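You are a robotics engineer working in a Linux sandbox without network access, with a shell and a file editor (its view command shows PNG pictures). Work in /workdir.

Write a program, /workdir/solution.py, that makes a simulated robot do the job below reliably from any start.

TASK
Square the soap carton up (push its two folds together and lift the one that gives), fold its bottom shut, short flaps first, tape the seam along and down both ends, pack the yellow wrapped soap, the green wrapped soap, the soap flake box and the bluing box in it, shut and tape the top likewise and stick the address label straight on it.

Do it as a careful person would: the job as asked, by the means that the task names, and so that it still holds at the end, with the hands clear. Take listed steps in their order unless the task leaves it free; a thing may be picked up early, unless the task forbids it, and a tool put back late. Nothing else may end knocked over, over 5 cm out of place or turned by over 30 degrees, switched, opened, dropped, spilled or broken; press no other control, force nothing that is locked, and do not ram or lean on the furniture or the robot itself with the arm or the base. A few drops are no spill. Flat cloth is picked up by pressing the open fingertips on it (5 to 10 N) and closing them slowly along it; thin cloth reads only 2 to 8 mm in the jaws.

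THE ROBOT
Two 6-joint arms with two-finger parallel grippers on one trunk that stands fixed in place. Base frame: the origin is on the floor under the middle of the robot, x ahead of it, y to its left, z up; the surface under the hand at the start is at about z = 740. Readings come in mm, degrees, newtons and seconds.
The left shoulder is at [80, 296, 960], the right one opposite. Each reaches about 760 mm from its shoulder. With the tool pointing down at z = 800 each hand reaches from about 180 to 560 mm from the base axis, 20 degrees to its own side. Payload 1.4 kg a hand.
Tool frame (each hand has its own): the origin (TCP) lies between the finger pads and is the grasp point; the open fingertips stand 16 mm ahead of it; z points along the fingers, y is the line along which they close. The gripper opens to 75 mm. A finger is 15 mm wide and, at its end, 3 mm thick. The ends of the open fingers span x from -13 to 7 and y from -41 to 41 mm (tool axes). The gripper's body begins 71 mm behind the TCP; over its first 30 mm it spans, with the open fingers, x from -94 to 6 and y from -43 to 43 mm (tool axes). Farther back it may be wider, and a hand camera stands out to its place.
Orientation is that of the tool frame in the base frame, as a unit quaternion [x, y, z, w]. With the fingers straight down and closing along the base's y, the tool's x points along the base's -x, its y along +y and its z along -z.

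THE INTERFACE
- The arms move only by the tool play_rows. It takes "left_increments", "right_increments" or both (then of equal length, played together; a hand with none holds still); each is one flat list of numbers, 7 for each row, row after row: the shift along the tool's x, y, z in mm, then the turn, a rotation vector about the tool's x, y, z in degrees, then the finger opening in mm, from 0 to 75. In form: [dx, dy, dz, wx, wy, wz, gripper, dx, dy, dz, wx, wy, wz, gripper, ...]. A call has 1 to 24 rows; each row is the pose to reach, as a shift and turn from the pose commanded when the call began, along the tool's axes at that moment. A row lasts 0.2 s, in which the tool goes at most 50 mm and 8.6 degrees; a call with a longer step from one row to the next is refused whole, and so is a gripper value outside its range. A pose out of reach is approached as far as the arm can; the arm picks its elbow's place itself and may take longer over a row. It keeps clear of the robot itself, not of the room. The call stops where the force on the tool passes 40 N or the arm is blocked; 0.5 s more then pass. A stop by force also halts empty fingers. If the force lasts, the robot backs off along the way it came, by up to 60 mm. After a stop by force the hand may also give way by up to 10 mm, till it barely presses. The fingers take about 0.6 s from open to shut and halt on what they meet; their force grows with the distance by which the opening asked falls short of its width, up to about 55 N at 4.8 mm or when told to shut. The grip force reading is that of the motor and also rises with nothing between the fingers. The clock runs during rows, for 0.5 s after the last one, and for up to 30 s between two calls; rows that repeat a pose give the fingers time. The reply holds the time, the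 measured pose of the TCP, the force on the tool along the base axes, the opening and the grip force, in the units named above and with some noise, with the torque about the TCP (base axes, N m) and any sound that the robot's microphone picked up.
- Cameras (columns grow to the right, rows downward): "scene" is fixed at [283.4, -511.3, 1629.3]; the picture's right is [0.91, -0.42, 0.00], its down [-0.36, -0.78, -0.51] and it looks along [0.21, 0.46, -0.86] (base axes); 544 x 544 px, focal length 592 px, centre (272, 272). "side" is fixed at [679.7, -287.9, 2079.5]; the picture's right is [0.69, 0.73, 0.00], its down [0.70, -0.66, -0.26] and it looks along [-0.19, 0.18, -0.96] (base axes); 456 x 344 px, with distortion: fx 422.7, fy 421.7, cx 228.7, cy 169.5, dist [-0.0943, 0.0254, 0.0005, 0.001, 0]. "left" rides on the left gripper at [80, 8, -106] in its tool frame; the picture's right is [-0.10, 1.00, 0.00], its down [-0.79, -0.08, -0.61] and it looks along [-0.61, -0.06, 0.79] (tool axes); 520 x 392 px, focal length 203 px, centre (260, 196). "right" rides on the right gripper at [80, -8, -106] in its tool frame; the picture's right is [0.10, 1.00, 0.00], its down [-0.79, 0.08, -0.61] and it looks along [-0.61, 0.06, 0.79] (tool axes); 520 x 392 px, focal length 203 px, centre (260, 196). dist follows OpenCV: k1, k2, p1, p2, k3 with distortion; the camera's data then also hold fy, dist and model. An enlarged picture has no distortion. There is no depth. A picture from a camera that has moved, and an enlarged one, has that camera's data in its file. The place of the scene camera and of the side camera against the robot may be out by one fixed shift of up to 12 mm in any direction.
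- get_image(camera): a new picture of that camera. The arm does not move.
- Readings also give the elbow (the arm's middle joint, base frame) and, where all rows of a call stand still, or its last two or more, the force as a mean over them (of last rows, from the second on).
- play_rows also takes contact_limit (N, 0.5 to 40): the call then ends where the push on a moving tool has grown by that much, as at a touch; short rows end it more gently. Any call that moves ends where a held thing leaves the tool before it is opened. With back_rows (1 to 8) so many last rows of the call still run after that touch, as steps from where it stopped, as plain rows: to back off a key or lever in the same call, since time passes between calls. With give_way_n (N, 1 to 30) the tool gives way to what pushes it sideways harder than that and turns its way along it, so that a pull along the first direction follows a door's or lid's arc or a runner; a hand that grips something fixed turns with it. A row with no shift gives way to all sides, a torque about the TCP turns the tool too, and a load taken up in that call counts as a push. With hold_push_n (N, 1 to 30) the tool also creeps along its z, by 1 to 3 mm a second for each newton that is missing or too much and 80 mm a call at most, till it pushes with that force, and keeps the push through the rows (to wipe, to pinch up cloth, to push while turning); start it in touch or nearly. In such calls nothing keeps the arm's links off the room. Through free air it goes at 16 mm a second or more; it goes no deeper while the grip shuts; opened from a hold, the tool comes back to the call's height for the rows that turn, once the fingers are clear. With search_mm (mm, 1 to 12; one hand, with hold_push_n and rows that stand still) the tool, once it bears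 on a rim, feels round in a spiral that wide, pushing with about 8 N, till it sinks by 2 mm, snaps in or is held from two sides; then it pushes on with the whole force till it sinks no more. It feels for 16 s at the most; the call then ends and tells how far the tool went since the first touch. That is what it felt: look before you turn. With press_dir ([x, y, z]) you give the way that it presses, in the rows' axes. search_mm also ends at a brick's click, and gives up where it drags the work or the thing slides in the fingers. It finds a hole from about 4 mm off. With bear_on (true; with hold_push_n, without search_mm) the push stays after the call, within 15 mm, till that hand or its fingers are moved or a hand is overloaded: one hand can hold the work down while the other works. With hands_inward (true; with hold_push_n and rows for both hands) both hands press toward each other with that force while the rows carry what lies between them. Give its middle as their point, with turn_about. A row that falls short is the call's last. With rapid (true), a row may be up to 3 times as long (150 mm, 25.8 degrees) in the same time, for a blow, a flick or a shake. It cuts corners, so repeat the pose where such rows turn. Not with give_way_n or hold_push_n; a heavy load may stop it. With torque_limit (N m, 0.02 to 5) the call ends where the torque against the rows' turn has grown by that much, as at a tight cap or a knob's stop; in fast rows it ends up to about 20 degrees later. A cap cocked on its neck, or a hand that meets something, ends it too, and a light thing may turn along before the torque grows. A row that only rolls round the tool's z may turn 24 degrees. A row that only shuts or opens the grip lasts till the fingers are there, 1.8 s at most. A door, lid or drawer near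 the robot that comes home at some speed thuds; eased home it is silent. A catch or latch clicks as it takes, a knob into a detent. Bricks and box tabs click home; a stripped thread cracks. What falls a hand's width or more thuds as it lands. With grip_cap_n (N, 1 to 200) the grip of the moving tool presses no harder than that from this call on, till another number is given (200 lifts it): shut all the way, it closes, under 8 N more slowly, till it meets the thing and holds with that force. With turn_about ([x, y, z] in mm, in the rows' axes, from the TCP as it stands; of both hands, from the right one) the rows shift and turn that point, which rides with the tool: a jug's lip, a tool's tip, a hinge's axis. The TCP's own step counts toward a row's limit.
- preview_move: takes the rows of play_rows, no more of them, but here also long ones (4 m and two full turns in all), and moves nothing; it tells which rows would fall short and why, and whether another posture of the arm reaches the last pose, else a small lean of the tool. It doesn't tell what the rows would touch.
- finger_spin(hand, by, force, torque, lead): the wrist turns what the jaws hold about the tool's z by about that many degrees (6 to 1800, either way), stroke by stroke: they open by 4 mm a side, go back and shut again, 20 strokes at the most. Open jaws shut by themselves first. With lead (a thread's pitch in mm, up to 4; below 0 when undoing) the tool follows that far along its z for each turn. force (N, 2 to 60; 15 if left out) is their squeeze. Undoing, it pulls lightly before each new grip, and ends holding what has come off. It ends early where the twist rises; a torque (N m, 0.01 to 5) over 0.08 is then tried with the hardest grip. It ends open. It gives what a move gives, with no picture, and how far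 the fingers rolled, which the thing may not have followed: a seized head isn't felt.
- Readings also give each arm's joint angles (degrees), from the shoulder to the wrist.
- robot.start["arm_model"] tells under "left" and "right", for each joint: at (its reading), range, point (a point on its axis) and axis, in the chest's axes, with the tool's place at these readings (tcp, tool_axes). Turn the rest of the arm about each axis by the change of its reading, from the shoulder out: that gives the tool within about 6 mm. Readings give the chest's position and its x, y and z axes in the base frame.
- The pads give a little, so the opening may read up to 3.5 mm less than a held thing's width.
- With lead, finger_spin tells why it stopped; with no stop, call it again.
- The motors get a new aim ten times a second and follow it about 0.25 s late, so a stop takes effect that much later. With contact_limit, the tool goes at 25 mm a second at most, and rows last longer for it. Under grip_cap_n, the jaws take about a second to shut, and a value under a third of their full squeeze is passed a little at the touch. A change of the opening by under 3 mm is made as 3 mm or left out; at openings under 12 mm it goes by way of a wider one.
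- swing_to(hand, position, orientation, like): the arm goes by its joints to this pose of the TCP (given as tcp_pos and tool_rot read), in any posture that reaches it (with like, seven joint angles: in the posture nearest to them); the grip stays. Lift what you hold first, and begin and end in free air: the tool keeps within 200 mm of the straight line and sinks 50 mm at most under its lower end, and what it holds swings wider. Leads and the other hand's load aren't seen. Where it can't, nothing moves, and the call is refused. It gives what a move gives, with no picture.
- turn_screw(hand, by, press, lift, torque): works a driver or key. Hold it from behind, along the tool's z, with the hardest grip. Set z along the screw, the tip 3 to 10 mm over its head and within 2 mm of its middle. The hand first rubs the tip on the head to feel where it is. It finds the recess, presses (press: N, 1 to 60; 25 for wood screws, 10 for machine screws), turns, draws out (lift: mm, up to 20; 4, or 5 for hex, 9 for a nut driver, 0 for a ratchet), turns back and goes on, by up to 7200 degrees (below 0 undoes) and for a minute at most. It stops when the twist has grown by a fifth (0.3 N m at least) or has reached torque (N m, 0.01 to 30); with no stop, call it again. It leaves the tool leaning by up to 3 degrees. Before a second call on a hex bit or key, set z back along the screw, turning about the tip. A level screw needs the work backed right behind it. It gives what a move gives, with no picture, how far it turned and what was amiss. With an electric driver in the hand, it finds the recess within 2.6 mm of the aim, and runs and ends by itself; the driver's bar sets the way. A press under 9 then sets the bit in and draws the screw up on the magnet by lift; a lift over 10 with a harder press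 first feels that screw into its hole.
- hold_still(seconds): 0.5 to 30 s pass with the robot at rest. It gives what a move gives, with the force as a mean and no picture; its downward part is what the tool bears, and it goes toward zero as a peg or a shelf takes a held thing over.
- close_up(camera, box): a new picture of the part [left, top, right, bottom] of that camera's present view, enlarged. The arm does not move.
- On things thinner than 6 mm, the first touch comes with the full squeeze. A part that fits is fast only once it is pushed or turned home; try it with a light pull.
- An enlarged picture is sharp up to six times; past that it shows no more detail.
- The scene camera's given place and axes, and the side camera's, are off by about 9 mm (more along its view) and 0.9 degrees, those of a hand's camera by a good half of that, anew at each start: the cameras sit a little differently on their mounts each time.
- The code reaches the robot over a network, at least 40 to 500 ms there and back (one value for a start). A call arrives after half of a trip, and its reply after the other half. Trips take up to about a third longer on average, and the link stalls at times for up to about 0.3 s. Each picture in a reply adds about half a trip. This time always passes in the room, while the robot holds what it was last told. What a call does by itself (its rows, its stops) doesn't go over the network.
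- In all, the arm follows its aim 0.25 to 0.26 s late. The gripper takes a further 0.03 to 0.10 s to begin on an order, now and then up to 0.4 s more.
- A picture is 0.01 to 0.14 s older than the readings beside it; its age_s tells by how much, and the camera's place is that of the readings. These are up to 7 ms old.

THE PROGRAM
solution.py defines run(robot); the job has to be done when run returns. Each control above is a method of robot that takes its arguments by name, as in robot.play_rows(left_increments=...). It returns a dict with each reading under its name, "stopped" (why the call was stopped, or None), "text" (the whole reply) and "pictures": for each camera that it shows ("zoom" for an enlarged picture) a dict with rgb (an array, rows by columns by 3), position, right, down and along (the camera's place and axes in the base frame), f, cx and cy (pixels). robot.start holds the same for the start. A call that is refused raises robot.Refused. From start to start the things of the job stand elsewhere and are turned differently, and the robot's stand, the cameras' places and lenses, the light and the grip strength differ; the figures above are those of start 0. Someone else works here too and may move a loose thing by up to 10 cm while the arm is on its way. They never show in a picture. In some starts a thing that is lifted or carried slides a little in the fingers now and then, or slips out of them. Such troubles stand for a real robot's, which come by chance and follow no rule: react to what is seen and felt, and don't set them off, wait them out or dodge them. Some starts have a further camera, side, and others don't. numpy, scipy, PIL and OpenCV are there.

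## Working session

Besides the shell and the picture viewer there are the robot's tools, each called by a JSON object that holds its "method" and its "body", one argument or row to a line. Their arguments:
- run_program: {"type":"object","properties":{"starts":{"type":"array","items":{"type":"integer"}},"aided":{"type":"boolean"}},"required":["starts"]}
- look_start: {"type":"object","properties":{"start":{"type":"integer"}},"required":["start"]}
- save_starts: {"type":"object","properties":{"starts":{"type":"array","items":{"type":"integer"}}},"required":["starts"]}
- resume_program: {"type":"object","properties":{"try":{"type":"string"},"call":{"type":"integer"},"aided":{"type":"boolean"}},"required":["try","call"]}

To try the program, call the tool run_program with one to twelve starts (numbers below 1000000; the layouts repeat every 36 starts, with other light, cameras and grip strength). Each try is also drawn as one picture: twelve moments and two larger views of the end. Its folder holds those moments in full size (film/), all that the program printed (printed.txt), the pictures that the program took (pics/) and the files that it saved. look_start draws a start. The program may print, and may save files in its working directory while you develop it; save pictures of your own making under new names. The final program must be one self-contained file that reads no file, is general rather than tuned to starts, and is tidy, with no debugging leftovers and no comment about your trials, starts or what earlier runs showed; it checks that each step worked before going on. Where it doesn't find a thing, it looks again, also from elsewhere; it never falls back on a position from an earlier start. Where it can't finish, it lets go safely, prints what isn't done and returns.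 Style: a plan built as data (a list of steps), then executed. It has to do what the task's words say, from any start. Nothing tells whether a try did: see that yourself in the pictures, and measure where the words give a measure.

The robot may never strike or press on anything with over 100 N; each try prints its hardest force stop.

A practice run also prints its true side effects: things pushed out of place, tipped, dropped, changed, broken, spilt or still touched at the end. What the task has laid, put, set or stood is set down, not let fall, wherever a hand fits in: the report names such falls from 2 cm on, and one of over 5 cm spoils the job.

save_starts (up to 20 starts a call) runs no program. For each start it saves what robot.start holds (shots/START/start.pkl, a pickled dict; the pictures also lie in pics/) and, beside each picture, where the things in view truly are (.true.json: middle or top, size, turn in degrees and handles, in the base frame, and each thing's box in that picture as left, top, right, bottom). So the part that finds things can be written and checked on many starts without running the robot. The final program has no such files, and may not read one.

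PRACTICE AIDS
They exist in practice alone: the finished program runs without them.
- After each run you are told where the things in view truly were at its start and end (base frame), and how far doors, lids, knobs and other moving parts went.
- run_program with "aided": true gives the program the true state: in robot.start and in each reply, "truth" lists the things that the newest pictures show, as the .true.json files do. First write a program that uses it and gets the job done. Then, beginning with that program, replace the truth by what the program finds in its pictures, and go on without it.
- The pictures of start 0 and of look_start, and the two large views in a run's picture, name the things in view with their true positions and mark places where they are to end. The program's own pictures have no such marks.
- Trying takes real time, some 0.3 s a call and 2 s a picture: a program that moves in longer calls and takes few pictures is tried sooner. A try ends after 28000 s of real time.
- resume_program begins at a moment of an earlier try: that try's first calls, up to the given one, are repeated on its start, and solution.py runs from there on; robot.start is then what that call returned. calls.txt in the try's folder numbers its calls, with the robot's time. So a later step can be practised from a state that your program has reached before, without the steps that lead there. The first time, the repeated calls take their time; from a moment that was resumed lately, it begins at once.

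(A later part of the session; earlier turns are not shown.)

```bash
cd /workdir; dev/lg 066 1 | grep -v "^ gun\|^ *[a-z]* [lr] t=" | head -120
```

```text
--- 0 find the things
calibrated {'left': 1150, 'right': 1274, 'scene': 178} 0.21186710087281796
 table 237.5 347.5 carton [438.2 -158.6 740 ] 5.3 gun [572.1 -632.4 769 ] 5 label [624 63.2 815 ] {'bluin': [524.0, 46.0], 'green': [596.0, 198.0], 'soap ': [424.0, 42.0], 'yello': [370.0, 193.0]}
 frame [-6.4 -0.1 0 ] -0.91 resid [1 0.9 0.4 0.4 0.8 0.6 1.7]
DONE 0 find the things call 20 t=62.7 real 127 cpu 39
--- 1 make room
places [384 -166 740] 8.0 route 2 work [418 -175 740] cost 2.6 1.8
 v0071_thing m=0.92 sl [424.2 41 759 ] moved 2 0.7 soap flake box err [0.9 -1.1 0 ] 0.4 tilt 0
TROUBLE make room the fingers missed the soap flake box [('make_room', 1768), ('shift_good', 1632), ('pick', 1562)]
 v0091_carton m=0.33 slr [446.8 -242.4 746.5] 5.3 moved 1 0.0 wall 2 err [-0.7 -0.6 -0.4] -0.2 TRUE [447.4 -241.9 746.9] yaw 5.4 top [100 9 0] walls 2.0 {}
places [384 -166 740] 8.0 route 2 work [418 -175 740] cost 2.6 1.8
 v0097_thing m=0.24 sl [406.8 66 759 ] moved 31 0.2 soap flake box err [-19.7 -48.1 0 ] 1.2 tilt 0
 searched soap flake box 0.7194051226506957
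 v0104_thing m=0.90 sl [428 116 759] moved 2 0.7 soap flake box err [1.5 1.9 0 ] -0.1 tilt 0
DONE 1 make room call 58 t=129.9 real 178 cpu 45
--- 2 draw the flat carton near
 v0134_carton m=0.43 slr [446.8 -241.7 746.5] 5.3 moved 1 0.0 wall 2 err [-0.8 0.1 -0.5] -0.2 TRUE [447.6 -241.8 747 ] yaw 5.4 top [100 9 0] walls 2.0 {}
 v0146_carton m=0.34 slr [403.8 -245.1 746.5] 8.7 moved 9 0.7 wall 2 err [-1.5 0 -0.5] -0.1 TRUE [405.3 -245.1 747 ] yaw 8.8 top [99 15 0] walls 2.0 {}
DONE 2 draw the flat carton near call 69 t=151.6 real 195 cpu 47
--- 3 square the carton up
 v0153_carton m=0.32 slr [404.6 -245.9 746.5] 8.5 moved 1 0.2 wall 2 err [-0.7 -0.7 -0.5] -0.3 TRUE [405.3 -245.1 747 ] yaw 8.8 top [99 15 0] walls 2.0 {}
 square TRUE [389.9 -144.9 829.5] yaw 8.3 top [99 14 0] walls 97.0 {}
 over TRUE [381.3 -86.7 804 ] yaw 8.3 top [99 14 0] walls 134.8 {}
 weak 0.23
 v0198_carton m=0.23 slr [391 -141.5 828.5] 8.1 moved 23 0.3 wall 91 err [1.6 0.6 -0.3] -0.7 TRUE [389.4 -142.1 828.8] yaw 8.8 top [99 15 0] walls 92.4 {}
DONE 3 square the carton up call 90 t=226.5 real 268 cpu 72
--- 4 turn it bottom up
 pinch left [51.9 32.7 -18.1] 0.0
 pinch right [56.1 52.7 -17.9] 0.2
 v0232_carton m=0.33 slr [388.7 -139.3 828.5] 8.4 moved 3 0.3 wall 91 err [-0.7 2.8 -0.3] -0.4 TRUE [389.4 -142.1 828.8] yaw 8.8 top [99 15 0] walls 92.4 {}
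 misses [1.6 0 3.6] [-0.5 0 0.1]
 misses [0.2 0 -0.6] [-0.8 -0 -1 ]
 pinched TRUE [387.4 -141.3 829 ] yaw 8.3 top [99 14 0] walls 90.2 {}
 carry TRUE [418 -136.6 913 ] yaw 8.2 top [-27 -4 -96] walls 89.7 {}
 carry TRUE [424.9 -174.9 911.5] yaw 35.1 top [-20 -14 -97] walls 89.7 {}
 carry TRUE [420.8 -177.9 876 ] yaw 34.7 top [0 0 -100] walls 90.5 {}
 v0273_carton m=0.38 slr [418 -176.5 876.5] 34.2 moved 2 0.8 err [1.1 0.8 0.5] 0.3 TRUE [416.9 -177.3 876 ] yaw 33.9 top [0 0 -100] walls 90.3 {'ft': 2}
DONE 4 turn it bottom up call 112 t=280.1 real 314 cpu 81
--- 5 fold the bottom's short flaps
 crease left [0 25 0 0 15 0 6.9 2.2 1.2 -39.5] 1.0
 crease right [-30.3 13 -5.4 -10.1 8.8 -0.2 5.2 -1 -0.1 -36.8] 0.6
 v0288_carton m=0.33 slr [417.2 -175.8 876.5] 34.2 moved 1 0.0 err [0.4 1.6 0.5] 0.3 TRUE [416.9 -177.3 876 ] yaw 33.9 top [0 0 -100] walls 90.3 {}
 131 l t=299 p [321.7 -101.6 902.9] err [12.6 -16 14 ] [-4.7 -3.1 0.5] F [-1.9 0.4 1.3] op 75.0 room 6
 131 r t=299 p [456.4 -293.7 907.1] err [-5.3 5.3 9.2] [1.5 0.2 -0.2] F [-5.6 -1.3 1.6] op 75.0 room 15
 131 TRUE [417.4 -176.8 876 ] yaw 33.9 top [0 0 -100] walls 90.2 {'ft': 1, 'lb': 131, 'rb': 131}
 pinched TRUE [412.4 -173.5 876.8] yaw 33.9 top [0 0 -100] walls 90.9 {'ft': 1, 'lb': 172, 'rb': 172}
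 v0319_carton m=0.42 slr [414.2 -173.5 876.5] 33.9 moved 4 0.3 {'left': 102, 'right': 101} err [1.3 0.7 0.5] 0.0 TRUE [412.9 -174.2 876 ] yaw 33.9 top [0 0 -100] walls 90.7 {'ft': 1, 'lb': 104, 'rb': 104}
DONE 5 fold the bottom's short flaps call 131 t=324.4 real 360 cpu 88
--- 6 fold the bottom's far long flap
 grip far [13.3 62 96.5 73.2] 0.7
 v0328_carton m=0.45 slr [414.2 -172.8 876.5] 34.2 moved 1 0.3 {'far': -2} err [1.3 1.5 0.5] 0.3 TRUE [412.9 -174.2 876 ] yaw 33.9 top [0 0 -100] walls 90.7 {'ft': 1, 'lb': 104, 'rb': 104}
 35 l t=339 p [403.7 -62.3 977.9] err [8.1 -9.3 35.7] [-5.9 -3.9 0.4] F [0.9 1.3 4.6] op 2.8 room 36
 35 r t=339 p [253 -354.9 951.7] err [-2 0.1 -0.3] [0.2 -0.1 0 ] F [2.4 -1.8 1 ] op 75.0 room 18
 35 TRUE [414.5 -171.9 876.7] yaw 35.2 top [0 0 -100] walls 89.6 {'bb': 33, 'ft': 1, 'lb': 103, 'rb': 103}
 72 l t=347 p [381.4 -77.2 942.1] err [3.3 -6.3 30.9] [-5.2 -3.4 -0.2] F [0.5 -0.4 5.3] op 2.8 room 19
 72 r t=347 p [252.8 -354.8 951.5] err [-2.2 0.2 -0.5] [0.2 -0.1 0 ] F [0.6 -1.2 0.8] op 75.0 room 18
 72 TRUE [413.2 -172.1 876 ] yaw 34.7 top [0 0 -100] walls 90.8 {'bb': 76, 'ft': 1, 'lb': 103, 'rb': 103}
 released TRUE [413.4 -173.5 876 ] yaw 34.7 top [0 0 -100] walls 90.0 {'bb': 43, 'ft': 1, 'lb': 103, 'rb': 103}
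 v0353_carton m=0.44 slr [414.2 -172 876.5] 34.8 moved 1 0.6 {'far': 42} err [0.8 1.5 0.5] 0.1 TRUE [413.4 -173.5 876 ] yaw 34.7 top [0 0 -100] walls 90.0 {'bb': 43, 'ft': 1, 'lb': 103, 'rb': 103}
DONE 6 fold the bottom's far long flap call 150 t=359.2 real 396 cpu 92
--- 7 fold the bottom's near long flap
 grip near [6.3 62.2 96.7 73.3] 1.0
 v0362_carton m=0.41 slr [415 -171.2 876.5] 34.8 moved 1 0.0 {'near': 0} err [1.6 2.3 0.5] 0.1 TRUE [413.4 -173.5 876 ] yaw 34.7 top [0 0 -100] walls 90.0 {'bb': 43, 'ft': 1, 'lb': 103, 'rb': 103}
 35 l t=374 p [315.6 -122 977 ] err [6 -8.9 35 ] [-5.1 -4.7 -0.6] F [-0.9 -1.6 5.2] op 2.5 room 32
 35 r t=374 p [252.7 -354.8 951 ] err [-2.3 0.2 -1 ] [0.2 -0.1 -0.1] F [0.8 -0.4 0 ] op 75.0 room 18
 35 TRUE [412.2 -173.7 876 ] yaw 33.9 top [0 0 -100] walls 90.2 {'bb': 43, 'fb': 33, 'lb': 103, 'rb': 103}
 72 l t=382 p [336.3 -106.4 941.7] err [3.6 -4.6 30.5] [-4.7 -4.2 -0.2] F [-1.1 -0.2 4.6] op 2.5 room 15
 72 r t=382 p [252.6 -354.8 951 ] err [-2.4 0.2 -1 ] [0.2 -0.1 -0.1] F [1.4 -0.9 1 ] op 75.0 room 18
 72 TRUE [413.4 -171.6 876 ] yaw 34.4 top [0 0 -100] walls 89.2 {'bb': 43, 'fb': 75, 'lb': 103, 'rb': 103}
 released TRUE [415.9 -171.8 876 ] yaw 34.7 top [0 0 -100] walls 89.3 {'bb': 43, 'fb': 43, 'lb': 103, 'rb': 103}
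 v0389_carton m=0.45 slr [416.5 -169 876.5] 34.8 moved 3 0.0 {'near': 42} err [0.6 2.8 0.5] 0.1 TRUE [415.9 -171.8 876 ] yaw 34.7 top [0 0 -100] walls 89.3 {'bb': 43, 'fb': 43, 'lb': 103, 'rb': 103}
DONE 7 fold the bottom's near long flap call 170 t=394.9 real 436 cpu 96
--- 8 tape the bottom
 shift gun [232 10 0 0 0 0 0] 0.0 [42.1 18 ]
 v0398_thing m=0.72 sr [461.8 -579 769 ] moved 6 0.4 red tape gun err [1 4.9 0 ] -0.2 tilt 0
 v0419_thing m=0.74 sr [459.3 -581.1 769 ] moved 3 0.7 red tape gun err [0.4 4.3 0 ] -0.4 tilt 0
 v0427_carton m=0.39 slr [416.5 -169.8 876.5] 34.2 moved 1 0.6 err [0.6 2 0.5] -0.5 TRUE [415.9 -171.8 876 ] yaw 34.7 top [0 0 -100] walls 89.3 {'bb': 43, 'fb': 43, 'lb': 103, 'rb': 103}
 v0435_carton m=0.28 slr [414.2 -166 876.5] 35.1 moved 4 0.9 err [-0.7 4.8 0.5] 0.4 TRUE [414.9 -170.8 876 ] yaw 34.7 top [0 0 -100] walls 89.2 {'bb': 91, 'fb': 91, 'lb': 103, 'rb': 103}
 far hold [61.1 40.5 40.5 -59.3] 0.0
 v0447_thing m=0.98 sr [455.6 -581.9 769 ] moved 4 0.4 red tape gun err [-3.2 3.4 0 ] 0.0 tilt 0
 v0553_carton m=0.32 slr [412 -161.8 876.5] 38.4 moved 5 3.3 err [0.9 0.7 0.5] -0.4 TRUE [411.1 -162.5 876 ] yaw 38.8 top [0 0 -100] walls 89.3 {'bb': 91, 'fb': 91, 'ft': 1, 'lb': 103, 'rb': 103}
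 tape s [59 61 64 66 72 77 74 77 71 71 -99 -99] l [39 26 12 17 24 28 17 29 -99 -99 86 94] r [-99 7 10 9 9 7 9 9 -99 -99 -99 -99]
DONE 8 tape the bottom call 250 t=560.9 real 627 cpu 107
--- 9 turn it upright
 pinch left [52.1 37.3 -18 ] 0.0
 pinch right [58.6 41 -17.9] 0.0
 weak 0.18
 v0570_carton m=0.18 slr [410.5 -162.5 876.5] 38.8 moved 2 0.4 err [-0.7 0 0.5] -0.0 TRUE [411.2 -162.5 876 ] yaw 38.8 top [0 0 -100] walls 89.3 {'bb': 91, 'fb': 91, 'ft': 1, 'lb': 103, 'rb': 103}
 misses [0.3 -0 1.9] [-0.3 -0 0.9]
 pinched TRUE [411.4 -163 877.8] yaw 39.2 top [0 -1 -100] walls 89.3 {'bb': 91, 'fb': 91, 'ft': 1, 'lb': 103, 'rb': 103}
 carry TRUE [407.8 -185 851.7] yaw 36.1 top [-23 -17 96] walls 89.3 {'fb': 91, 'ft': 1, 'lb': 101, 'rb': 99}
 carry TRUE [375.5 -204.8 849.1] yaw 35.9 top [-48 -34 81] walls 89.3 {'fb': 91, 'ft': 1, 'lb': 100, 'rb': 99}
 carry TRUE [422 -179.2 792 ] yaw 35.2 top [0 0 100] walls 89.3 {'fb': 91, 'ft': 1, 'lb': 100, 'rb': 99}
 v0608_carton m=0.34 slr [415.8 -177.2 792.2] 34.7 moved 3 0.3 err [-0.1 -1 0.2] 0.0 TRUE [415.9 -176.3 792 ] yaw 34.7 top [0 0 100] walls 89.3 {'bb': 91, 'ft': 1, 'rb': 99}
DONE 9 turn it upright call 272 t=613.7 real 685 cpu 116
--- 10 pack the yellow wrapped soap
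 v0618_thing m=0.86 sl [371.2 194 759 ] moved 1 0.0 wrapped soap err [0.5 1 0 ] 0.1 tilt 0
 v0648_carton m=0.35 slr [418 -174.2 792.2] 35.0 moved 4 0.3 err [2.2 1.9 0.2] 0.3 TRUE [415.8 -176.1 792 ] yaw 34.7 top [0 0 100] walls 89.3 {'bb': 91, 'fb': 91, 'ft': 1, 'lb': 100}
 v0665_thing m=0.70 sr [311 82 759] moved 5 0.1 wrapped soap err [2.1 3.1 0 ] -0.0 tilt 0
 v0697_thing m=0.59 sr [457.7 -175 766 ] moved 2 0.8 wrapped soap err [1.8 -4.6 -3 ] 1.1 tilt 8
DONE 10 pack the yellow wrapped soap call 313 t=701.3 real 758 cpu 125
--- 11 pack the green wrapped soap
 v0707_thing m=0.80 sl [594.8 197.2 759 ] moved 1 2.1 wrapped soap err [-0.1 -0.2 0 ] 2.1 tilt 0
 v0742_carton m=0.26 slr [415.8 -178.8 792.2] 34.7 moved 5 0.3 err [-0.1 -2.5 0.2] 0.0 TRUE [415.9 -176.3 792 ] yaw 34.7 top [0 0 100] walls 89.3 {'fb': 91, 'ft': 1, 'lb': 99}
 v0751_thing m=0.74 sr [314 81 759] moved 4 1.1 wrapped soap err [1.1 2.1 0 ] -1.2 tilt 0
 v0785_thing m=0.87 sr [400.3 -219.2 766 ] moved 3 0.0 wrapped soap err [1 -5.7 -1 ] 0.6 tilt 5
DONE 11 pack the green wrapped soap call 356 t=788.5 real 829 cpu 133
--- 12 pack the soap flake box
 v0794_thing m=0.82 sl [462.5 151 759 ] moved 2 0.7 soap flake box err [0.4 -0.5 0 ] -0.4 tilt 0
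 v0820_carton m=0.24 slr [415.8 -178 792.2] 34.7 moved 1 0.0 err [-0.1 -1.7 0.2] 0.0 TRUE [415.9 -176.3 792 ] yaw 34.7 top [0 0 100] walls 89.3 {'bb': 90, 'lb': 99}
 v0830_thing m=0.74 sr [312.5 82 759 ] moved 4 0.0 soap flake box err [2.6 2.1 0 ] -0.1 tilt 0
 v0861_thing m=0.69 sr [456.2 -176.7 804 ] moved 0 0.0 soap flake box err [-0.7 -2.3 0 ] 0.6 tilt 3
DONE 12 pack the soap flake box call 393 t=865.3 real 895 cpu 141
--- 13 pack the bluing box
 v0870_thing m=0.75 sl [521.2 44.5 756 ] moved 3 0.8 bluing box err [-2.1 -1 0 ] -1.2 tilt 0
 v0903_carton m=0.28 slr [418 -176.5 792.2] 34.1 moved 3 0.6 err [2.1 -0.2 0.2] -0.6 TRUE [415.9 -176.3 792 ] yaw 34.7 top [0 0 100] walls 89.3 {'fb': 90, 'lb': 99}
 v0914_thing m=0.82 sr [313.2 78.2 756 ] moved 1 1.0 bluing box err [0.4 3.4 0 ] -0.1 tilt 0
 v0949_thing m=0.84 sr [401.4 -215.3 801 ] moved 2 1.1 bluing box err [0.1 -3.7 1 ] 0.2 tilt 3
DONE 13 pack the bluing box call 437 t=952.6 real 967 cpu 148
--- 14 fold the top's short flaps
```

View /workdir/runs/066_start2/film.png

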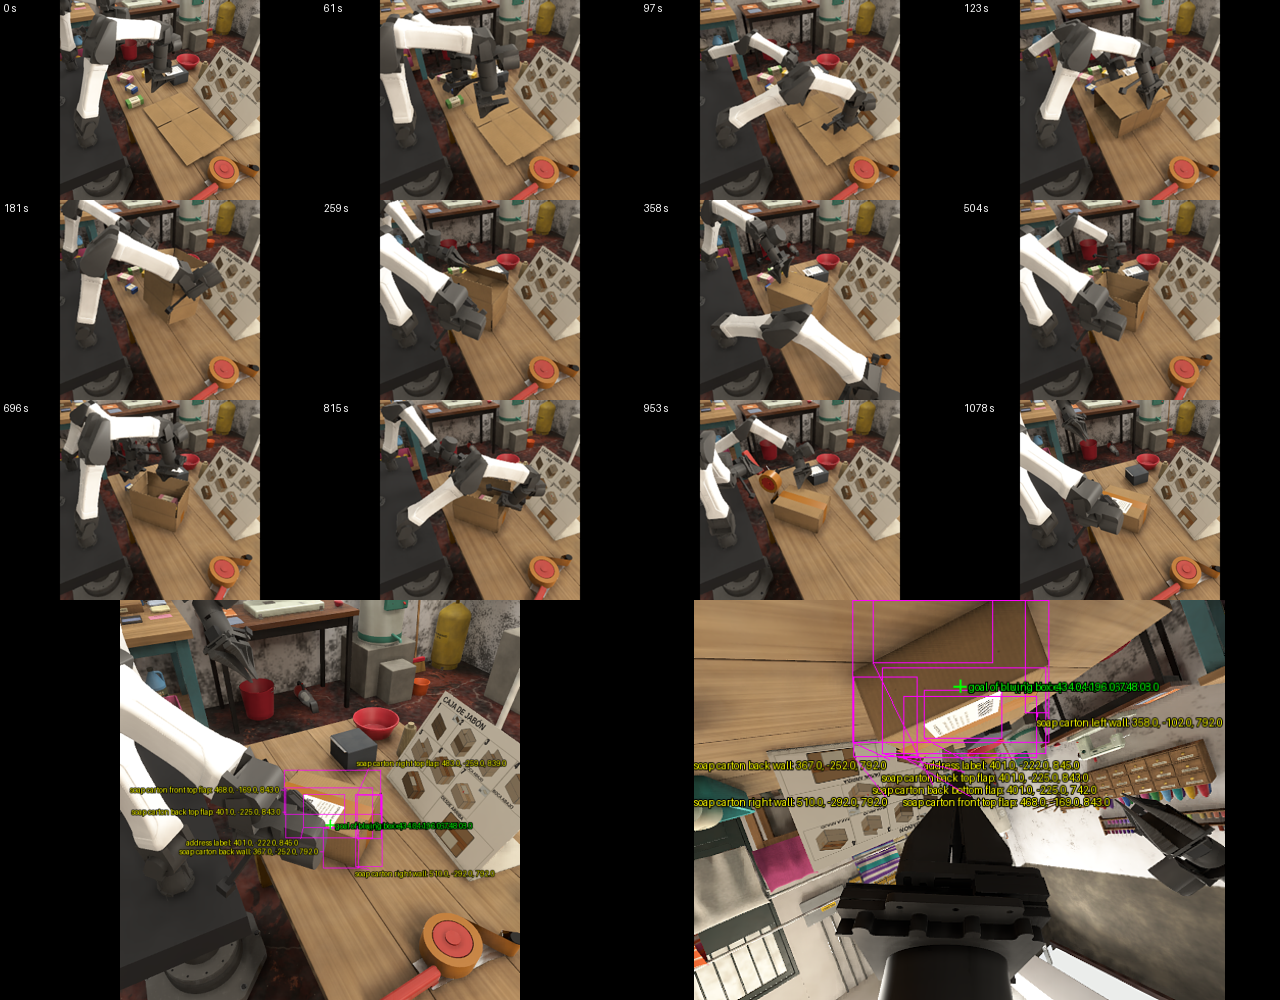

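```bash
cd /workdir && dev/lg 066 1 "--- 17" | grep -v "^ *[a-z0-9]* [lr] t=" | cut -c1-220; echo; echo ======; dev/lg 066 4 | grep -A3 -B3 "TROUBLE" | cut -c1-260 | head -70
```

```text
--- 17 tape the top
 v1075_carton m=0.30 slr [422.2 -185.2 792.2] 34.9 moved 1 0.0 err [1 0.1 0.2] -0.3 TRUE [421.2 -185.4 792 ] yaw 35.2 top [0 0 100] walls 89.4 {'bt': 40, 'ft': 39, 'lb': 99, 'lt': 105, 'rb': 90, 'rt': 87}
 v1084_carton m=0.23 slr [421.5 -185.2 792.2] 35.2 moved 1 0.3 err [0 0.1 0.2] 0.5 TRUE [421.5 -185.4 792 ] yaw 34.7 top [0 0 100] walls 89.4 {'bt': 90, 'fb': 90, 'ft': 90, 'lb': 99, 'lt': 105, 'rt': 90}
 far hold [60 40 40 -60] 0.0
 v1092_thing m=0.96 sr [454.1 -583.4 769 ] moved 2 0.4 red tape gun err [-3.8 3 0 ] -0.4 tilt 0
 gun ready t=1116 [0.2 -166.9 -47.9] op 22.0 rrrrrrrrrs gun err [2.9 -1.7 2.4] TRUE [421.4 -185.5 792 ] yaw 34.7
 gun wall t=1121 [-0.3 -132.3 -56 ] op 22.0 rrrrrrrrrsr 
 gun over t=1126 [-5.3 -87.4 13.4] op 22.0 rr 
 gun down t=1130 [-2.8 -99 11 ] op 22.0 rrr 
 gun mid t=1132 [0.5 -23.2 11.6] op 22.0 rrrr gun err [2.8 -2.5 -0.7] TRUE [421.4 -185.5 792 ] yaw 34.7
 gun end t=1146 [3.6 110.1 15.6] op 22.0 rrrrrrr 
 gun drop t=1149 [-3.9 154 -3.4] op 22.0 rrrrrrr 
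 gun off t=1151 [0.4 142 -11.3] op 22.0 rrrrrrr 
 gun wall2 t=1153 [-7.8 127.8 -8 ] op 22.0 rrrrrrrr 
 gun half t=1155 [-3.3 128.7 -35.8] op 22.0 rrrrrrrrr 
 gun bottom t=1157 [-3.3 129.1 -56.6] op 22.0 rrrrrrrrrsr gun err [2.3 -6.8 5.3] TRUE [421.2 -185.5 792 ] yaw 34.7
 gun cut t=1168 [-0.3 59.1 65.7] op 22.0 rrrrrrrrrsrs gun err [2.8 -5.7 2.1] TRUE [421.2 -185.5 792 ] yaw 34.7
 weak 0.19
 v1193_carton m=0.19 slr [423 -185.2 792.2] 35.5 moved 2 0.3 err [1.5 0.1 0.2] 0.8 TRUE [421.5 -185.4 792 ] yaw 34.7 top [0 0 100] walls 89.4 {'bb': 90, 'bt': 90, 'ft': 90, 'lb': 99, 'lt': 105, 'rt': 90}
 weak 0.20
 v1201_carton m=0.20 slr [423 -185.2 792.2] 35.5 moved 2 0.3 err [1.5 0.1 0.2] 0.8 TRUE [421.5 -185.4 792 ] yaw 34.7 top [0 0 100] walls 89.4 {'bb': 90, 'bt': 90, 'ft': 90, 'lb': 99, 'lt': 105, 'rt': 90}
 tape s [14 9 25 41 54 63 -99 -99 56 57 -99 -99] l [9 8 18 29 33 32 25 12 -99 -99 80 69] r [32 20 16 24 25 19 24 27 -99 -99 -99 -99]
DONE 17 tape the top call 566 t=1213.1 real 1264 cpu 178
--- 18 put the tape gun back
 v1213_thing m=0.59 sr [457.6 -587.1 769 ] moved 5 15.0 
 gun from home 12 32
 shift gun [232 10 0 0 0 0 0] 0.0 [64.4 32.3]
 v1219_thing m=0.77 sr [454.8 -584.9 769 ] moved 4 16.0 red tape gun err [-2.4 3 0 ] -0.4 tilt 0
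TROUBLE put the tape gun back the tape gun has been moved [('return_gun', 2300), ('shift_gun', 2259), ('take_gun', 2220)]
 weak 0.20
 v1228_carton m=0.20 slr [422.2 -185.2 792.2] 34.9 moved 1 0.6 err [0.8 0.1 0.2] 0.2 TRUE [421.5 -185.4 792 ] yaw 34.7 top [0 0 100] walls 89.4 {'bb': 90, 'bt': 90, 'ft': 90, 'lb': 99, 'lt': 105, 'rt': 90}
 v1228_thing m=0.59 sr [457.8 -587.1 769 ] moved 4 20.9 
 gun from home 13 37
 shift gun [232 9.1 -1.5 0 0 0 0 ] 0.1 [74.3 37.1]
 v1239_thing m=0.74 sr [454.3 -585.6 769 ] moved 4 20.9 red tape gun err [-2.9 2.3 0 ] -0.4 tilt 0
TROUBLE put the tape gun back the tape gun has been moved [('return_gun', 2300), ('shift_gun', 2259), ('take_gun', 2220)]
 weak 0.20
 v1248_carton m=0.20 slr [421.5 -185.2 792.2] 34.9 moved 1 0.0 err [0 0.1 0.2] 0.2 TRUE [421.5 -185.4 792 ] yaw 34.7 top [0 0 100] walls 89.4 {'bb': 90, 'bt': 90, 'ft': 90, 'lb': 99, 'lt': 105, 'rt': 90}
 v1248_thing m=0.57 sr [458.1 -587.1 769 ] moved 4 16.1 
 gun from home 12 32
 shift gun [232 10 0 0 0 0 0] 0.0 [64.7 32.4]
 v1259_thing m=0.77 sr [454.6 -584.9 769 ] moved 4 16.0 red tape gun err [-2.6 3 0 ] -0.2 tilt 0
TROUBLE put the tape gun back the tape gun has been moved [('return_gun', 2300), ('shift_gun', 2259), ('take_gun', 2220)]
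 v1268_carton m=0.22 slr [422.2 -185.2 792.2] 35.2 moved 1 0.3 err [0.8 0.1 0.2] 0.5 TRUE [421.5 -185.4 792 ] yaw 34.7 top [0 0 100] walls 89.4 {'bb': 90, 'bt': 90, 'ft': 90, 'lb': 99, 'lt': 105, 'rt': 90}
 v1268_thing m=0.58 sr [457.6 -587.1 769 ] moved 4 20.9 
 gun from home 13 37
 shift gun [232 9.1 -1.5 0 0 0 0 ] 0.1 [74.6 37.2]
 v1277_thing m=0.74 sr [454.8 -585.6 769 ] moved 3 21.2 red tape gun err [-2.5 2.4 0 ] -0.6 tilt 0
TROUBLE put the tape gun back the tape gun has been moved [('return_gun', 2300), ('shift_gun', 2259), ('take_gun', 2220)]

======
--- 2 draw the flat carton near
 v0129_carton m=0.30 slr [441.5 -360.2 746.5] -13.5 moved 1 0.0 wall 2 err [0.5 -0.9 -0.5] 0.1 TRUE [441 -359.3 747 ] yaw -13.7 top [97 -24 0] walls 2.0 {}
STOP ["left hand out of reach, approached as far as the arm can: row 10 (row 10: the arm would meet the robot's body; short by 3.0 mm and 1.0 degrees)"]
TROUBLE draw the flat carton near stopped: left hand out of reach, approached as far as the arm can: row 10 [('draw_near', 1810), ('both', 613), ('follow', 609)]
 l t=136 p [336.7 -191.2 768.1] err [0 0 0] [0 0 0] F [1.6 7.3 7.7] op 0.0 room 15
 r t=136 p [390.7 -407.2 770.1] err [18.1 -16.4 14.6] [-3 -3.8 -1 ] F [0 -2.3 8.1] op 0.0 room 43
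STOP ["left hand out of reach, approached as far as the arm can: row 2 (row 2: the arm would meet the robot's body; short by 18.0 mm and 0.0 degrees)"]
--
 pinched r t=489 p [477.7 -264.3 854 ] err [27.2 -26.2 -12.9] [-5.3 -9.1 -0.4] F [3.5 -5.2 -1 ] op 0.0 room 20
 pinched TRUE [412.9 -147.6 877 ] yaw 41.3 top [0 0 -100] walls 89.4 {'bb': 91, 'fb': 91, 'ft': 1, 'lb': 102, 'rb': 102}
STOP ['stops so far: 1', 'stopped in row 16 (left hand): the arm was blocked (hand on something outside); the commanded pose is now the measured one']
TROUBLE turn it upright stopped: stopped in row 16 (left hand): the arm was blocked (hand on something outside); the commanded pose is now the measured one [('turn_upright', 1980), ('carry', 1925), ('both', 613
 l t=494 p [341.9 -74.6 905 ] err [0 0 0] [0 0 0] F [0.1 0.2 0.4] op 0.0 room 33
 r t=494 p [501.8 -299.3 912.6] err [0 0 0] [0 0 0] F [-0.1 -0.2 0.3] op 0.0 room 18
 weak 0.04
--
 pinch right [59 57.9 -17.9] 0.2
 v0526_carton m=0.27 slr [385.5 -212.9 828.4] 36.8 moved 5 0.9 wall 88 err [-0.1 1.8 0.2] 0.4 TRUE [385.5 -214.8 828.2] yaw 36.4 top [-80 -59 0] walls 89.4 {'bb': 91, 'fb': 91, 'lb': 100, 'rb': 98}
STOP ['stops so far: 2', 'stopped in row 12 (left hand): the arm was blocked; the commanded pose is now the measured one']
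TROUBLE turn it upright stopped: stopped in row 12 (left hand): the arm was blocked; the commanded pose is now the measured one [('turn_upright', 1978), ('stand_up', 1959), ('carry', 1920), ('pinch_evenly', 188
 l t=533 p [273.8 -123.4 832.6] err [0 0 0] [0 0 0] F [-1 -1.4 -0.8] op 0.0 room 14
 r t=533 p [433.1 -348.5 831.1] err [0 0 0] [0 0 0] F [-0.7 -1.2 -0.9] op 0.0 room 24
 weak 0.21
--
 pinch right [59 58.3 -17.9] 0.1
 v0570_carton m=0.25 slr [383.2 -211.4 828.4] 36.5 moved 4 0.0 wall 88 err [-0.6 1.1 0.2] 0.1 TRUE [383.8 -212.6 828.2] yaw 36.4 top [-80 -59 0] walls 89.4 {'fb': 91, 'ft': 1, 'lb': 100, 'rb': 98}
STOP ['stops so far: 3', 'stopped in row 12 (left hand): the arm was blocked; the commanded pose is now the measured one']
TROUBLE turn it upright stopped: stopped in row 12 (left hand): the arm was blocked; the commanded pose is now the measured one [('turn_upright', 1978), ('stand_up', 1959), ('carry', 1920), ('pinch_evenly', 188
 l t=577 p [272.7 -121.4 831.1] err [0 0 0] [0 0 0] F [0.3 -0.1 -0.8] op 0.0 room 16
 r t=577 p [430.3 -346.5 833 ] err [0 0 0] [0 0 0] F [0.5 -0.2 -1.5] op 0.0 room 24
 weak 0.22
--
 pinch right [58.9 55.1 -18 ] 0.1
 v0606_carton m=0.26 slr [382.5 -208.4 828.4] 36.2 moved 5 0.6 wall 88 err [-0 1.9 0.2] 0.1 TRUE [382.5 -210.3 828.2] yaw 36.1 top [-81 -59 0] walls 89.4 {'fb': 91, 'ft': 1, 'lb': 100, 'rb': 98}
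STOP ['stops so far: 4', 'stopped in row 12 (left hand): the arm was blocked; the commanded pose is now the measured one']
TROUBLE turn it upright stopped: stopped in row 12 (left hand): the arm was blocked; the commanded pose is now the measured one [('turn_upright', 1978), ('stand_up', 1959), ('carry', 1920), ('pinch_evenly', 188
 l t=614 p [271.3 -118.6 831.7] err [0 0 0] [0 0 0] F [0 -0.7 -0.1] op 0.0 room 15
 r t=614 p [428.6 -343.1 833 ] err [0 0 0] [0 0 0] F [0.8 -0.1 0.2] op 0.0 room 26
```

```bash
cd /workdir && cat src/o_tape.py
```

```text
# ---------------------------------------------------------------- taping

FOR_TAPING = gun_grasp(178, 10, True)


def gun_strain(job, gun, grasp):
    lifted = gun.shifted(55 * UP)
    return worst([Stance({"right": p}, openings={"right": 52}) for p in (gun @ grasp, (gun @ grasp).backed(70), lifted @ grasp)],
                 job.obstacles("gun"))


def bearing(job, gun, force=(0, 0, 0)):
    """The pose to command so that the held gun stands at a pose, its roller pushing with a force."""
    grasp = job.holding["right"][1]
    pose = pushing("right", gun @ grasp, GUN_WEIGHT * UP, grasp.inv()(GUN_MIDDLE))
    return pushing("right", pose, force, grasp.inv().p)


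def rolled(gun, roll):
    """The gun turned about its handle, and how high it then has to be lifted to rest on its edge."""
    return gun @ Pose((0, HANDLE_Y, 0), rx(roll)) @ Pose((0, -HANDLE_Y, 0)), 82 * abs(sin(roll)) * UP


def find_gun_again(job):
    """Whether the gun is still about where it was."""
    expected = job.gun
    pose = see_close(job, gun_model(), expected @ Pose(ROLL), 380, "right")
    job.gun = pose @ Pose(-ROLL) if pose else search(job, find_gun, "tape gun")
    return pose and np.dot(job.gun.gap(expected), (1, 2)) < 25


def take_gun(job, grasp, roll=0.0):
    rig = job.rig
    job.travel({"right": (rolled(job.gun, roll)[0] @ grasp).backed(70)}, {"right": 52}, rest=2)
    if not find_gun_again(job):
        raise Trouble("the tape gun has been moved")
    gun, lift = rolled(job.gun, roll)
    close_in(rig, "right", gun @ grasp, 42)
    along, _, height = gun.inv()(rig.pose("right").p)
    rig.set_grip("right", 30, rest=1, grip_cap_n=200)
    rig.go("right", rig.aim["right"].shifted(lift / 2), grip=0, rest=4)
    if not 17 < rig.opening("right") < 29:
        raise Trouble("the fingers missed the tape gun's handle")
    job.take_up("right", "gun", Pose((along, HANDLE_Y, height), grasp.R), GUN_BALLS)


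def release_gun(job, gun, roll=0.0):
    rig, pose = job.rig, rolled(gun, roll)[0] @ job.holding["right"][1]
    rig.go("right", pose.shifted(rolled(gun, roll)[1] / 2 - UP), step=10, rest=1)
    rig.set_grip("right", 52, may_stop=True)
    job.let_be("right", gun)
    rig.go("right", pose.backed(75), step=25)


def lay_gun(job, gun):
    job.travel({"right": bearing(job, gun.shifted(50 * UP))})
    job.rig.go("right", bearing(job, gun.shifted(8 * UP)), step=12)
    release_gun(job, gun)


def shift_gun(job, goal, slack=0.0):
    """Slides the gun to the goal, give or take the slack; where it lies far out, the hand leans and tips it."""
    middle = Pose(GUN_MIDDLE)

    def eased(x):
        dx, dy, yaw = slack * np.tanh(x[4:])
        return goal @ middle @ Pose((dx, dy, 0), rz(0.75 * yaw)) @ middle.inv()

    def stances(x):
        return [Stance({"right": (rolled(gun, roll)[0] @ gun_grasp(*x[:2], False)).backed(back)}, openings={"right": 52})
                for gun, roll in ((job.gun, x[2]), (eased(x), x[3])) for back in (0, 70)]

    x, left = tune(stances, (232, 10, 0, 0, 0, 0, 0), (5, 12, 4, 2, 0.5, 0.5, 0.5), job.obstacles("gun"))
    log('  shift gun', x, round(left, 1), np.array(job.gun.gap(goal)))  # DEV
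    take_gun(job, gun_grasp(*x[:2], False), x[2])
    first, last = (Pose.shifted(*rolled(gun, roll)) @ middle for gun, roll in ((job.gun, x[2]), (eased(x), x[3])))
    way = [first.towards(last, k) @ middle.inv() @ job.holding["right"][1] for k in np.linspace(0, 1, 6)]
    job.rig.go("right", *[pose.shifted(3 * UP) for pose in way], step=15, spin=6, rest=1)
    job.rig.settle("right", way[-1].shifted(UP), within=3, tries=2)
    release_gun(job, eased(x), x[3])


def handy_gun_pose(job, near):
    """The nearest pose in which the gun lies free and can be held as taping needs."""
    middle, others, best = Pose(GUN_MIDDLE), job.obstacles("gun") + working_zone(job.work), (np.inf, None)
    changes = itertools.product(range(-140, 41, 20), range(-60, 161, 20), range(-12, 67, 6))
    for cost, x, y, yaw in sorted((math.hypot(x, y) / 25 + abs(yaw) / 12, x, y, yaw) for x, y, yaw in changes):
        if cost > best[0]:
            break
        gun = (near @ middle @ Pose(R=rz(yaw))).shifted((x, y, 0)) @ middle.inv()
        if job.rig.room("right", gun @ FOR_TAPING) < 0 or not job.table.holds(gun([ROLL, (-225, HANDLE_Y, 0)]), 10).all():
            continue
        crowded = max(0, 15 - clearances(placed(gun, GUN_BALLS), others).min())
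        best = min(best, (cost + gun_strain(job, gun, FOR_TAPING) + crowded, gun), key=lambda option: option[0])
    if not best[1]:
        raise Trouble("no place to take the tape gun from")
    return best[1]


def ready_gun(job):
    for _ in range(3):
        if gun_strain(job, job.gun, FOR_TAPING) < 10:
            return
        shift_gun(job, handy_gun_pose(job, job.gun))
        find_gun_again(job)
    raise Trouble("the tape gun does not come to lie within reach")


def return_gun(job):
    for attempt in range(3):
        find_gun_again(job)
        far, turned = (job.gun @ Pose(GUN_MIDDLE)).gap(job.gun_home @ Pose(GUN_MIDDLE))
        log('  gun from home', round(far), round(turned))  # DEV
        if far < (38 if attempt else 25) and turned < (23 if attempt else 15):
            return
        shift_gun(job, job.gun_home, 22 / (1 + attempt / 2))
    raise Trouble("the tape gun is not back in its place")


def far_hold(box, x, gap=0.0):
    """The closed left hand on the far flap, out of the gun's way."""
    return touching(leaning(box, *x[1:]), box((66, 105 * np.tanh(x[0] / 105), LONG_HINGE + BOARD / 2)), UP, gap)


def far_hold_plan(job):
    box = job.carton.pose
    guns = [gun_at(box, *place) for place in ((40, 12, 85), (123, 12, 46), (136, -56, 42), (165, -30, 46))]

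    def stances(x):
        return [Stance({"left": far_hold(box, x), "right": gun @ FOR_TAPING}, carton_blocks(box, SHUT), {"right": 22},
                       placed(gun, GUN_BALLS)) for gun in guns]

    x, left = tune(stances, (60, 40, 40, -60), (60, 25, 25, 40), job.obstacles("carton", "gun"))
    log('  far hold', x, round(left, 1))  # DEV
    return functools.partial(far_hold, box, x)


def run_tape(job, across, hold):
    """Rolls the tape up the right end, along the seam and down the left end, and cuts it.
    The left hand keeps the flaps down: across the seam at first, then on the far flap."""
    rig, box, top, steep, low = job.rig, job.carton.pose, -3.0, 86, 42

    def gun(along, height, rise, push=0.0, press=0.0):
        return bearing(job, gun_at(box, along, top + height, rise), box.R @ vec(0, push, -press))

    def roller():
        return (box.inv() @ rig.pose("right") @ job.holding["right"][1].inv()).p - (0, 0, LONG_HINGE + BOARD / 2)

    def holding(pose, push, press):
        return pushing("left", pose, box.R @ vec(0, push, -press))

    job.travel({"right": gun(-165, -45, steep)}, rest=1)
    dev_gun(job, 'ready')  # DEV
    rig.go("right", gun(-160, -54, steep), gun(-140, -54, steep), step=15)
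    rig.both([{"right": gun(-135, -54, steep, 6), "left": holding(across, -2.5, 12)}], step=10, rest=1)
    right_end = roller()[1]
    dev_gun(job, 'wall')  # DEV
    rig.go("right", gun(right_end, -18, steep, 6), step=10)
    rig.heard.clear()
    rig.go("right", gun(right_end, 18, steep, 4.5), step=5)
    dev_gun(job, 'over')  # DEV
    rig.both([{"right": gun(right_end + 23, 24, steep), "left": holding(across, 0, 12)}], step=10)
    rig.go("right", gun(right_end + 25, 12, steep, 0.5, 5), step=8)
    dev_gun(job, 'down')  # DEV
    rig.go("right", gun(-25, 12, 90, 0.5, 5), step=14)
    top += roller()[2] - ROLLER
    dev_gun(job, 'mid')  # DEV
    rig.go("left", across.shifted(25 * UP), step=25)
    job.travel({"left": hold(25)}, {"left": 0})
    rig.go("left", hold(), holding(hold(), 0, 9), step=12, rest=1)
    rig.go("right", gun(40, 12, 85, 0.5, 5), gun(112, 12, 48, 0.5, 5), step=14)
    dev_gun(job, 'end')  # DEV
    left_end = right_end + 2 * (HALF_LENGTH + BOARD / 2 + ROLLER) - 1
    for landing in (-8, -14):
        rig.go("right", gun(left_end + 4, 12, low, 0.5, 4), gun(left_end + 15, 8, low, 0, 2), step=6)
        dev_gun(job, 'drop')  # DEV
        rig.go("right", gun(left_end + 14, landing - 2, low), gun(left_end + 4, landing, low), step=8)
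        dev_gun(job, 'off')  # DEV
        rig.both([{"right": gun(left_end, landing, low, -5.5), "left": holding(hold(), 2, 9)}], step=8, rest=1)
        dev_gun(job, 'wall2')  # DEV
        rig.go("right", gun(left_end, -40, low, -5.5), step=10)
        dev_gun(job, 'half')  # DEV
        if roller()[2] < -24:
            break
    whole = "rip" in rig.heard and "snap" not in rig.heard
    rig.go("right", gun(left_end, -60, low, -5.5), step=10, rest=1)
    dev_gun(job, 'bottom')  # DEV
    rig.both([{"right": gun(left_end + 8, -58, low), "left": holding(hold(), 0, 9)}], step=15)
    rig.go("right", gun(left_end + 25, -50, 55), step=15)
    rig.go("left", hold(20), hold(20).shifted(box.R @ vec(45, 0, 45)), step=25)
    rig.go("right", gun(left_end + 45, 20, 55), gun(165, 65, 80), gun(60, 70, 90), step=25)
    dev_gun(job, 'cut')  # DEV
    return whole


def tape_shows(job):
    """Whether tape is seen all along the seam and well down both ends, more orange or shinier than the card beside it."""
    top, wall = LONG_HINGE + BOARD / 2, HALF_LENGTH + BOARD / 2
    spots = [(y, top) for y in np.linspace(-105, 105, 8)] + [(side * wall, top - depth) for side in (-1, 1) for depth in (14, 32)]
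    points = job.carton.pose([[(x, y, z) for x in (-45, -9, 0, 9, 45)] for y, z in spots])
    views, contrasts = job.rig.look_at(job.carton.pose.p, 380), []
    for view in views:
        logs = np.log(view.sample(cv2.blur(view.rgb, (3, 3)), points) + 8.0)
        excess = np.median(logs[:, 1:4], axis=1) - logs[:, [0, 4]].mean(1)
        contrast = np.maximum(excess[:, 0] - excess[:, 2], excess[:, 0])
        behind = hidden(view.pose.p, points.reshape(-1, 3), job.carton.blocks()).reshape(points.shape[:2])
        contrasts.append(np.where((view.sees(points) & ~behind).all(1), contrast, -np.inf))
    log('  tape', *['%s %s' % (v.camera[0], np.round(100 * np.maximum(c, -0.99)).astype(int)) for v, c in zip(views, contrasts)])  # DEV
    keep(job, 'tape', views, job.carton.model(), job.carton.pose, 380)  # DEV
    best = np.max(contrasts, axis=0)
    return ((best > 0.12) | np.isinf(best)).all()


def tape(job):
    ready_gun(job)
    across, hold = press_flaps_shut(job), far_hold_plan(job)
    take_gun(job, FOR_TAPING)
    rest = job.gun
    job.rig.go("right", bearing(job, rest.shifted(60 * UP)), step=20)
    unbroken = run_tape(job, across, hold)
    job.pressing = False
    lay_gun(job, rest)
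    stand_back(job)
    see_carton(job, reach=32, swing=10)
    if not (tape_shows(job) and unbroken):
        raise Trouble("the tape does not run the whole way")
```

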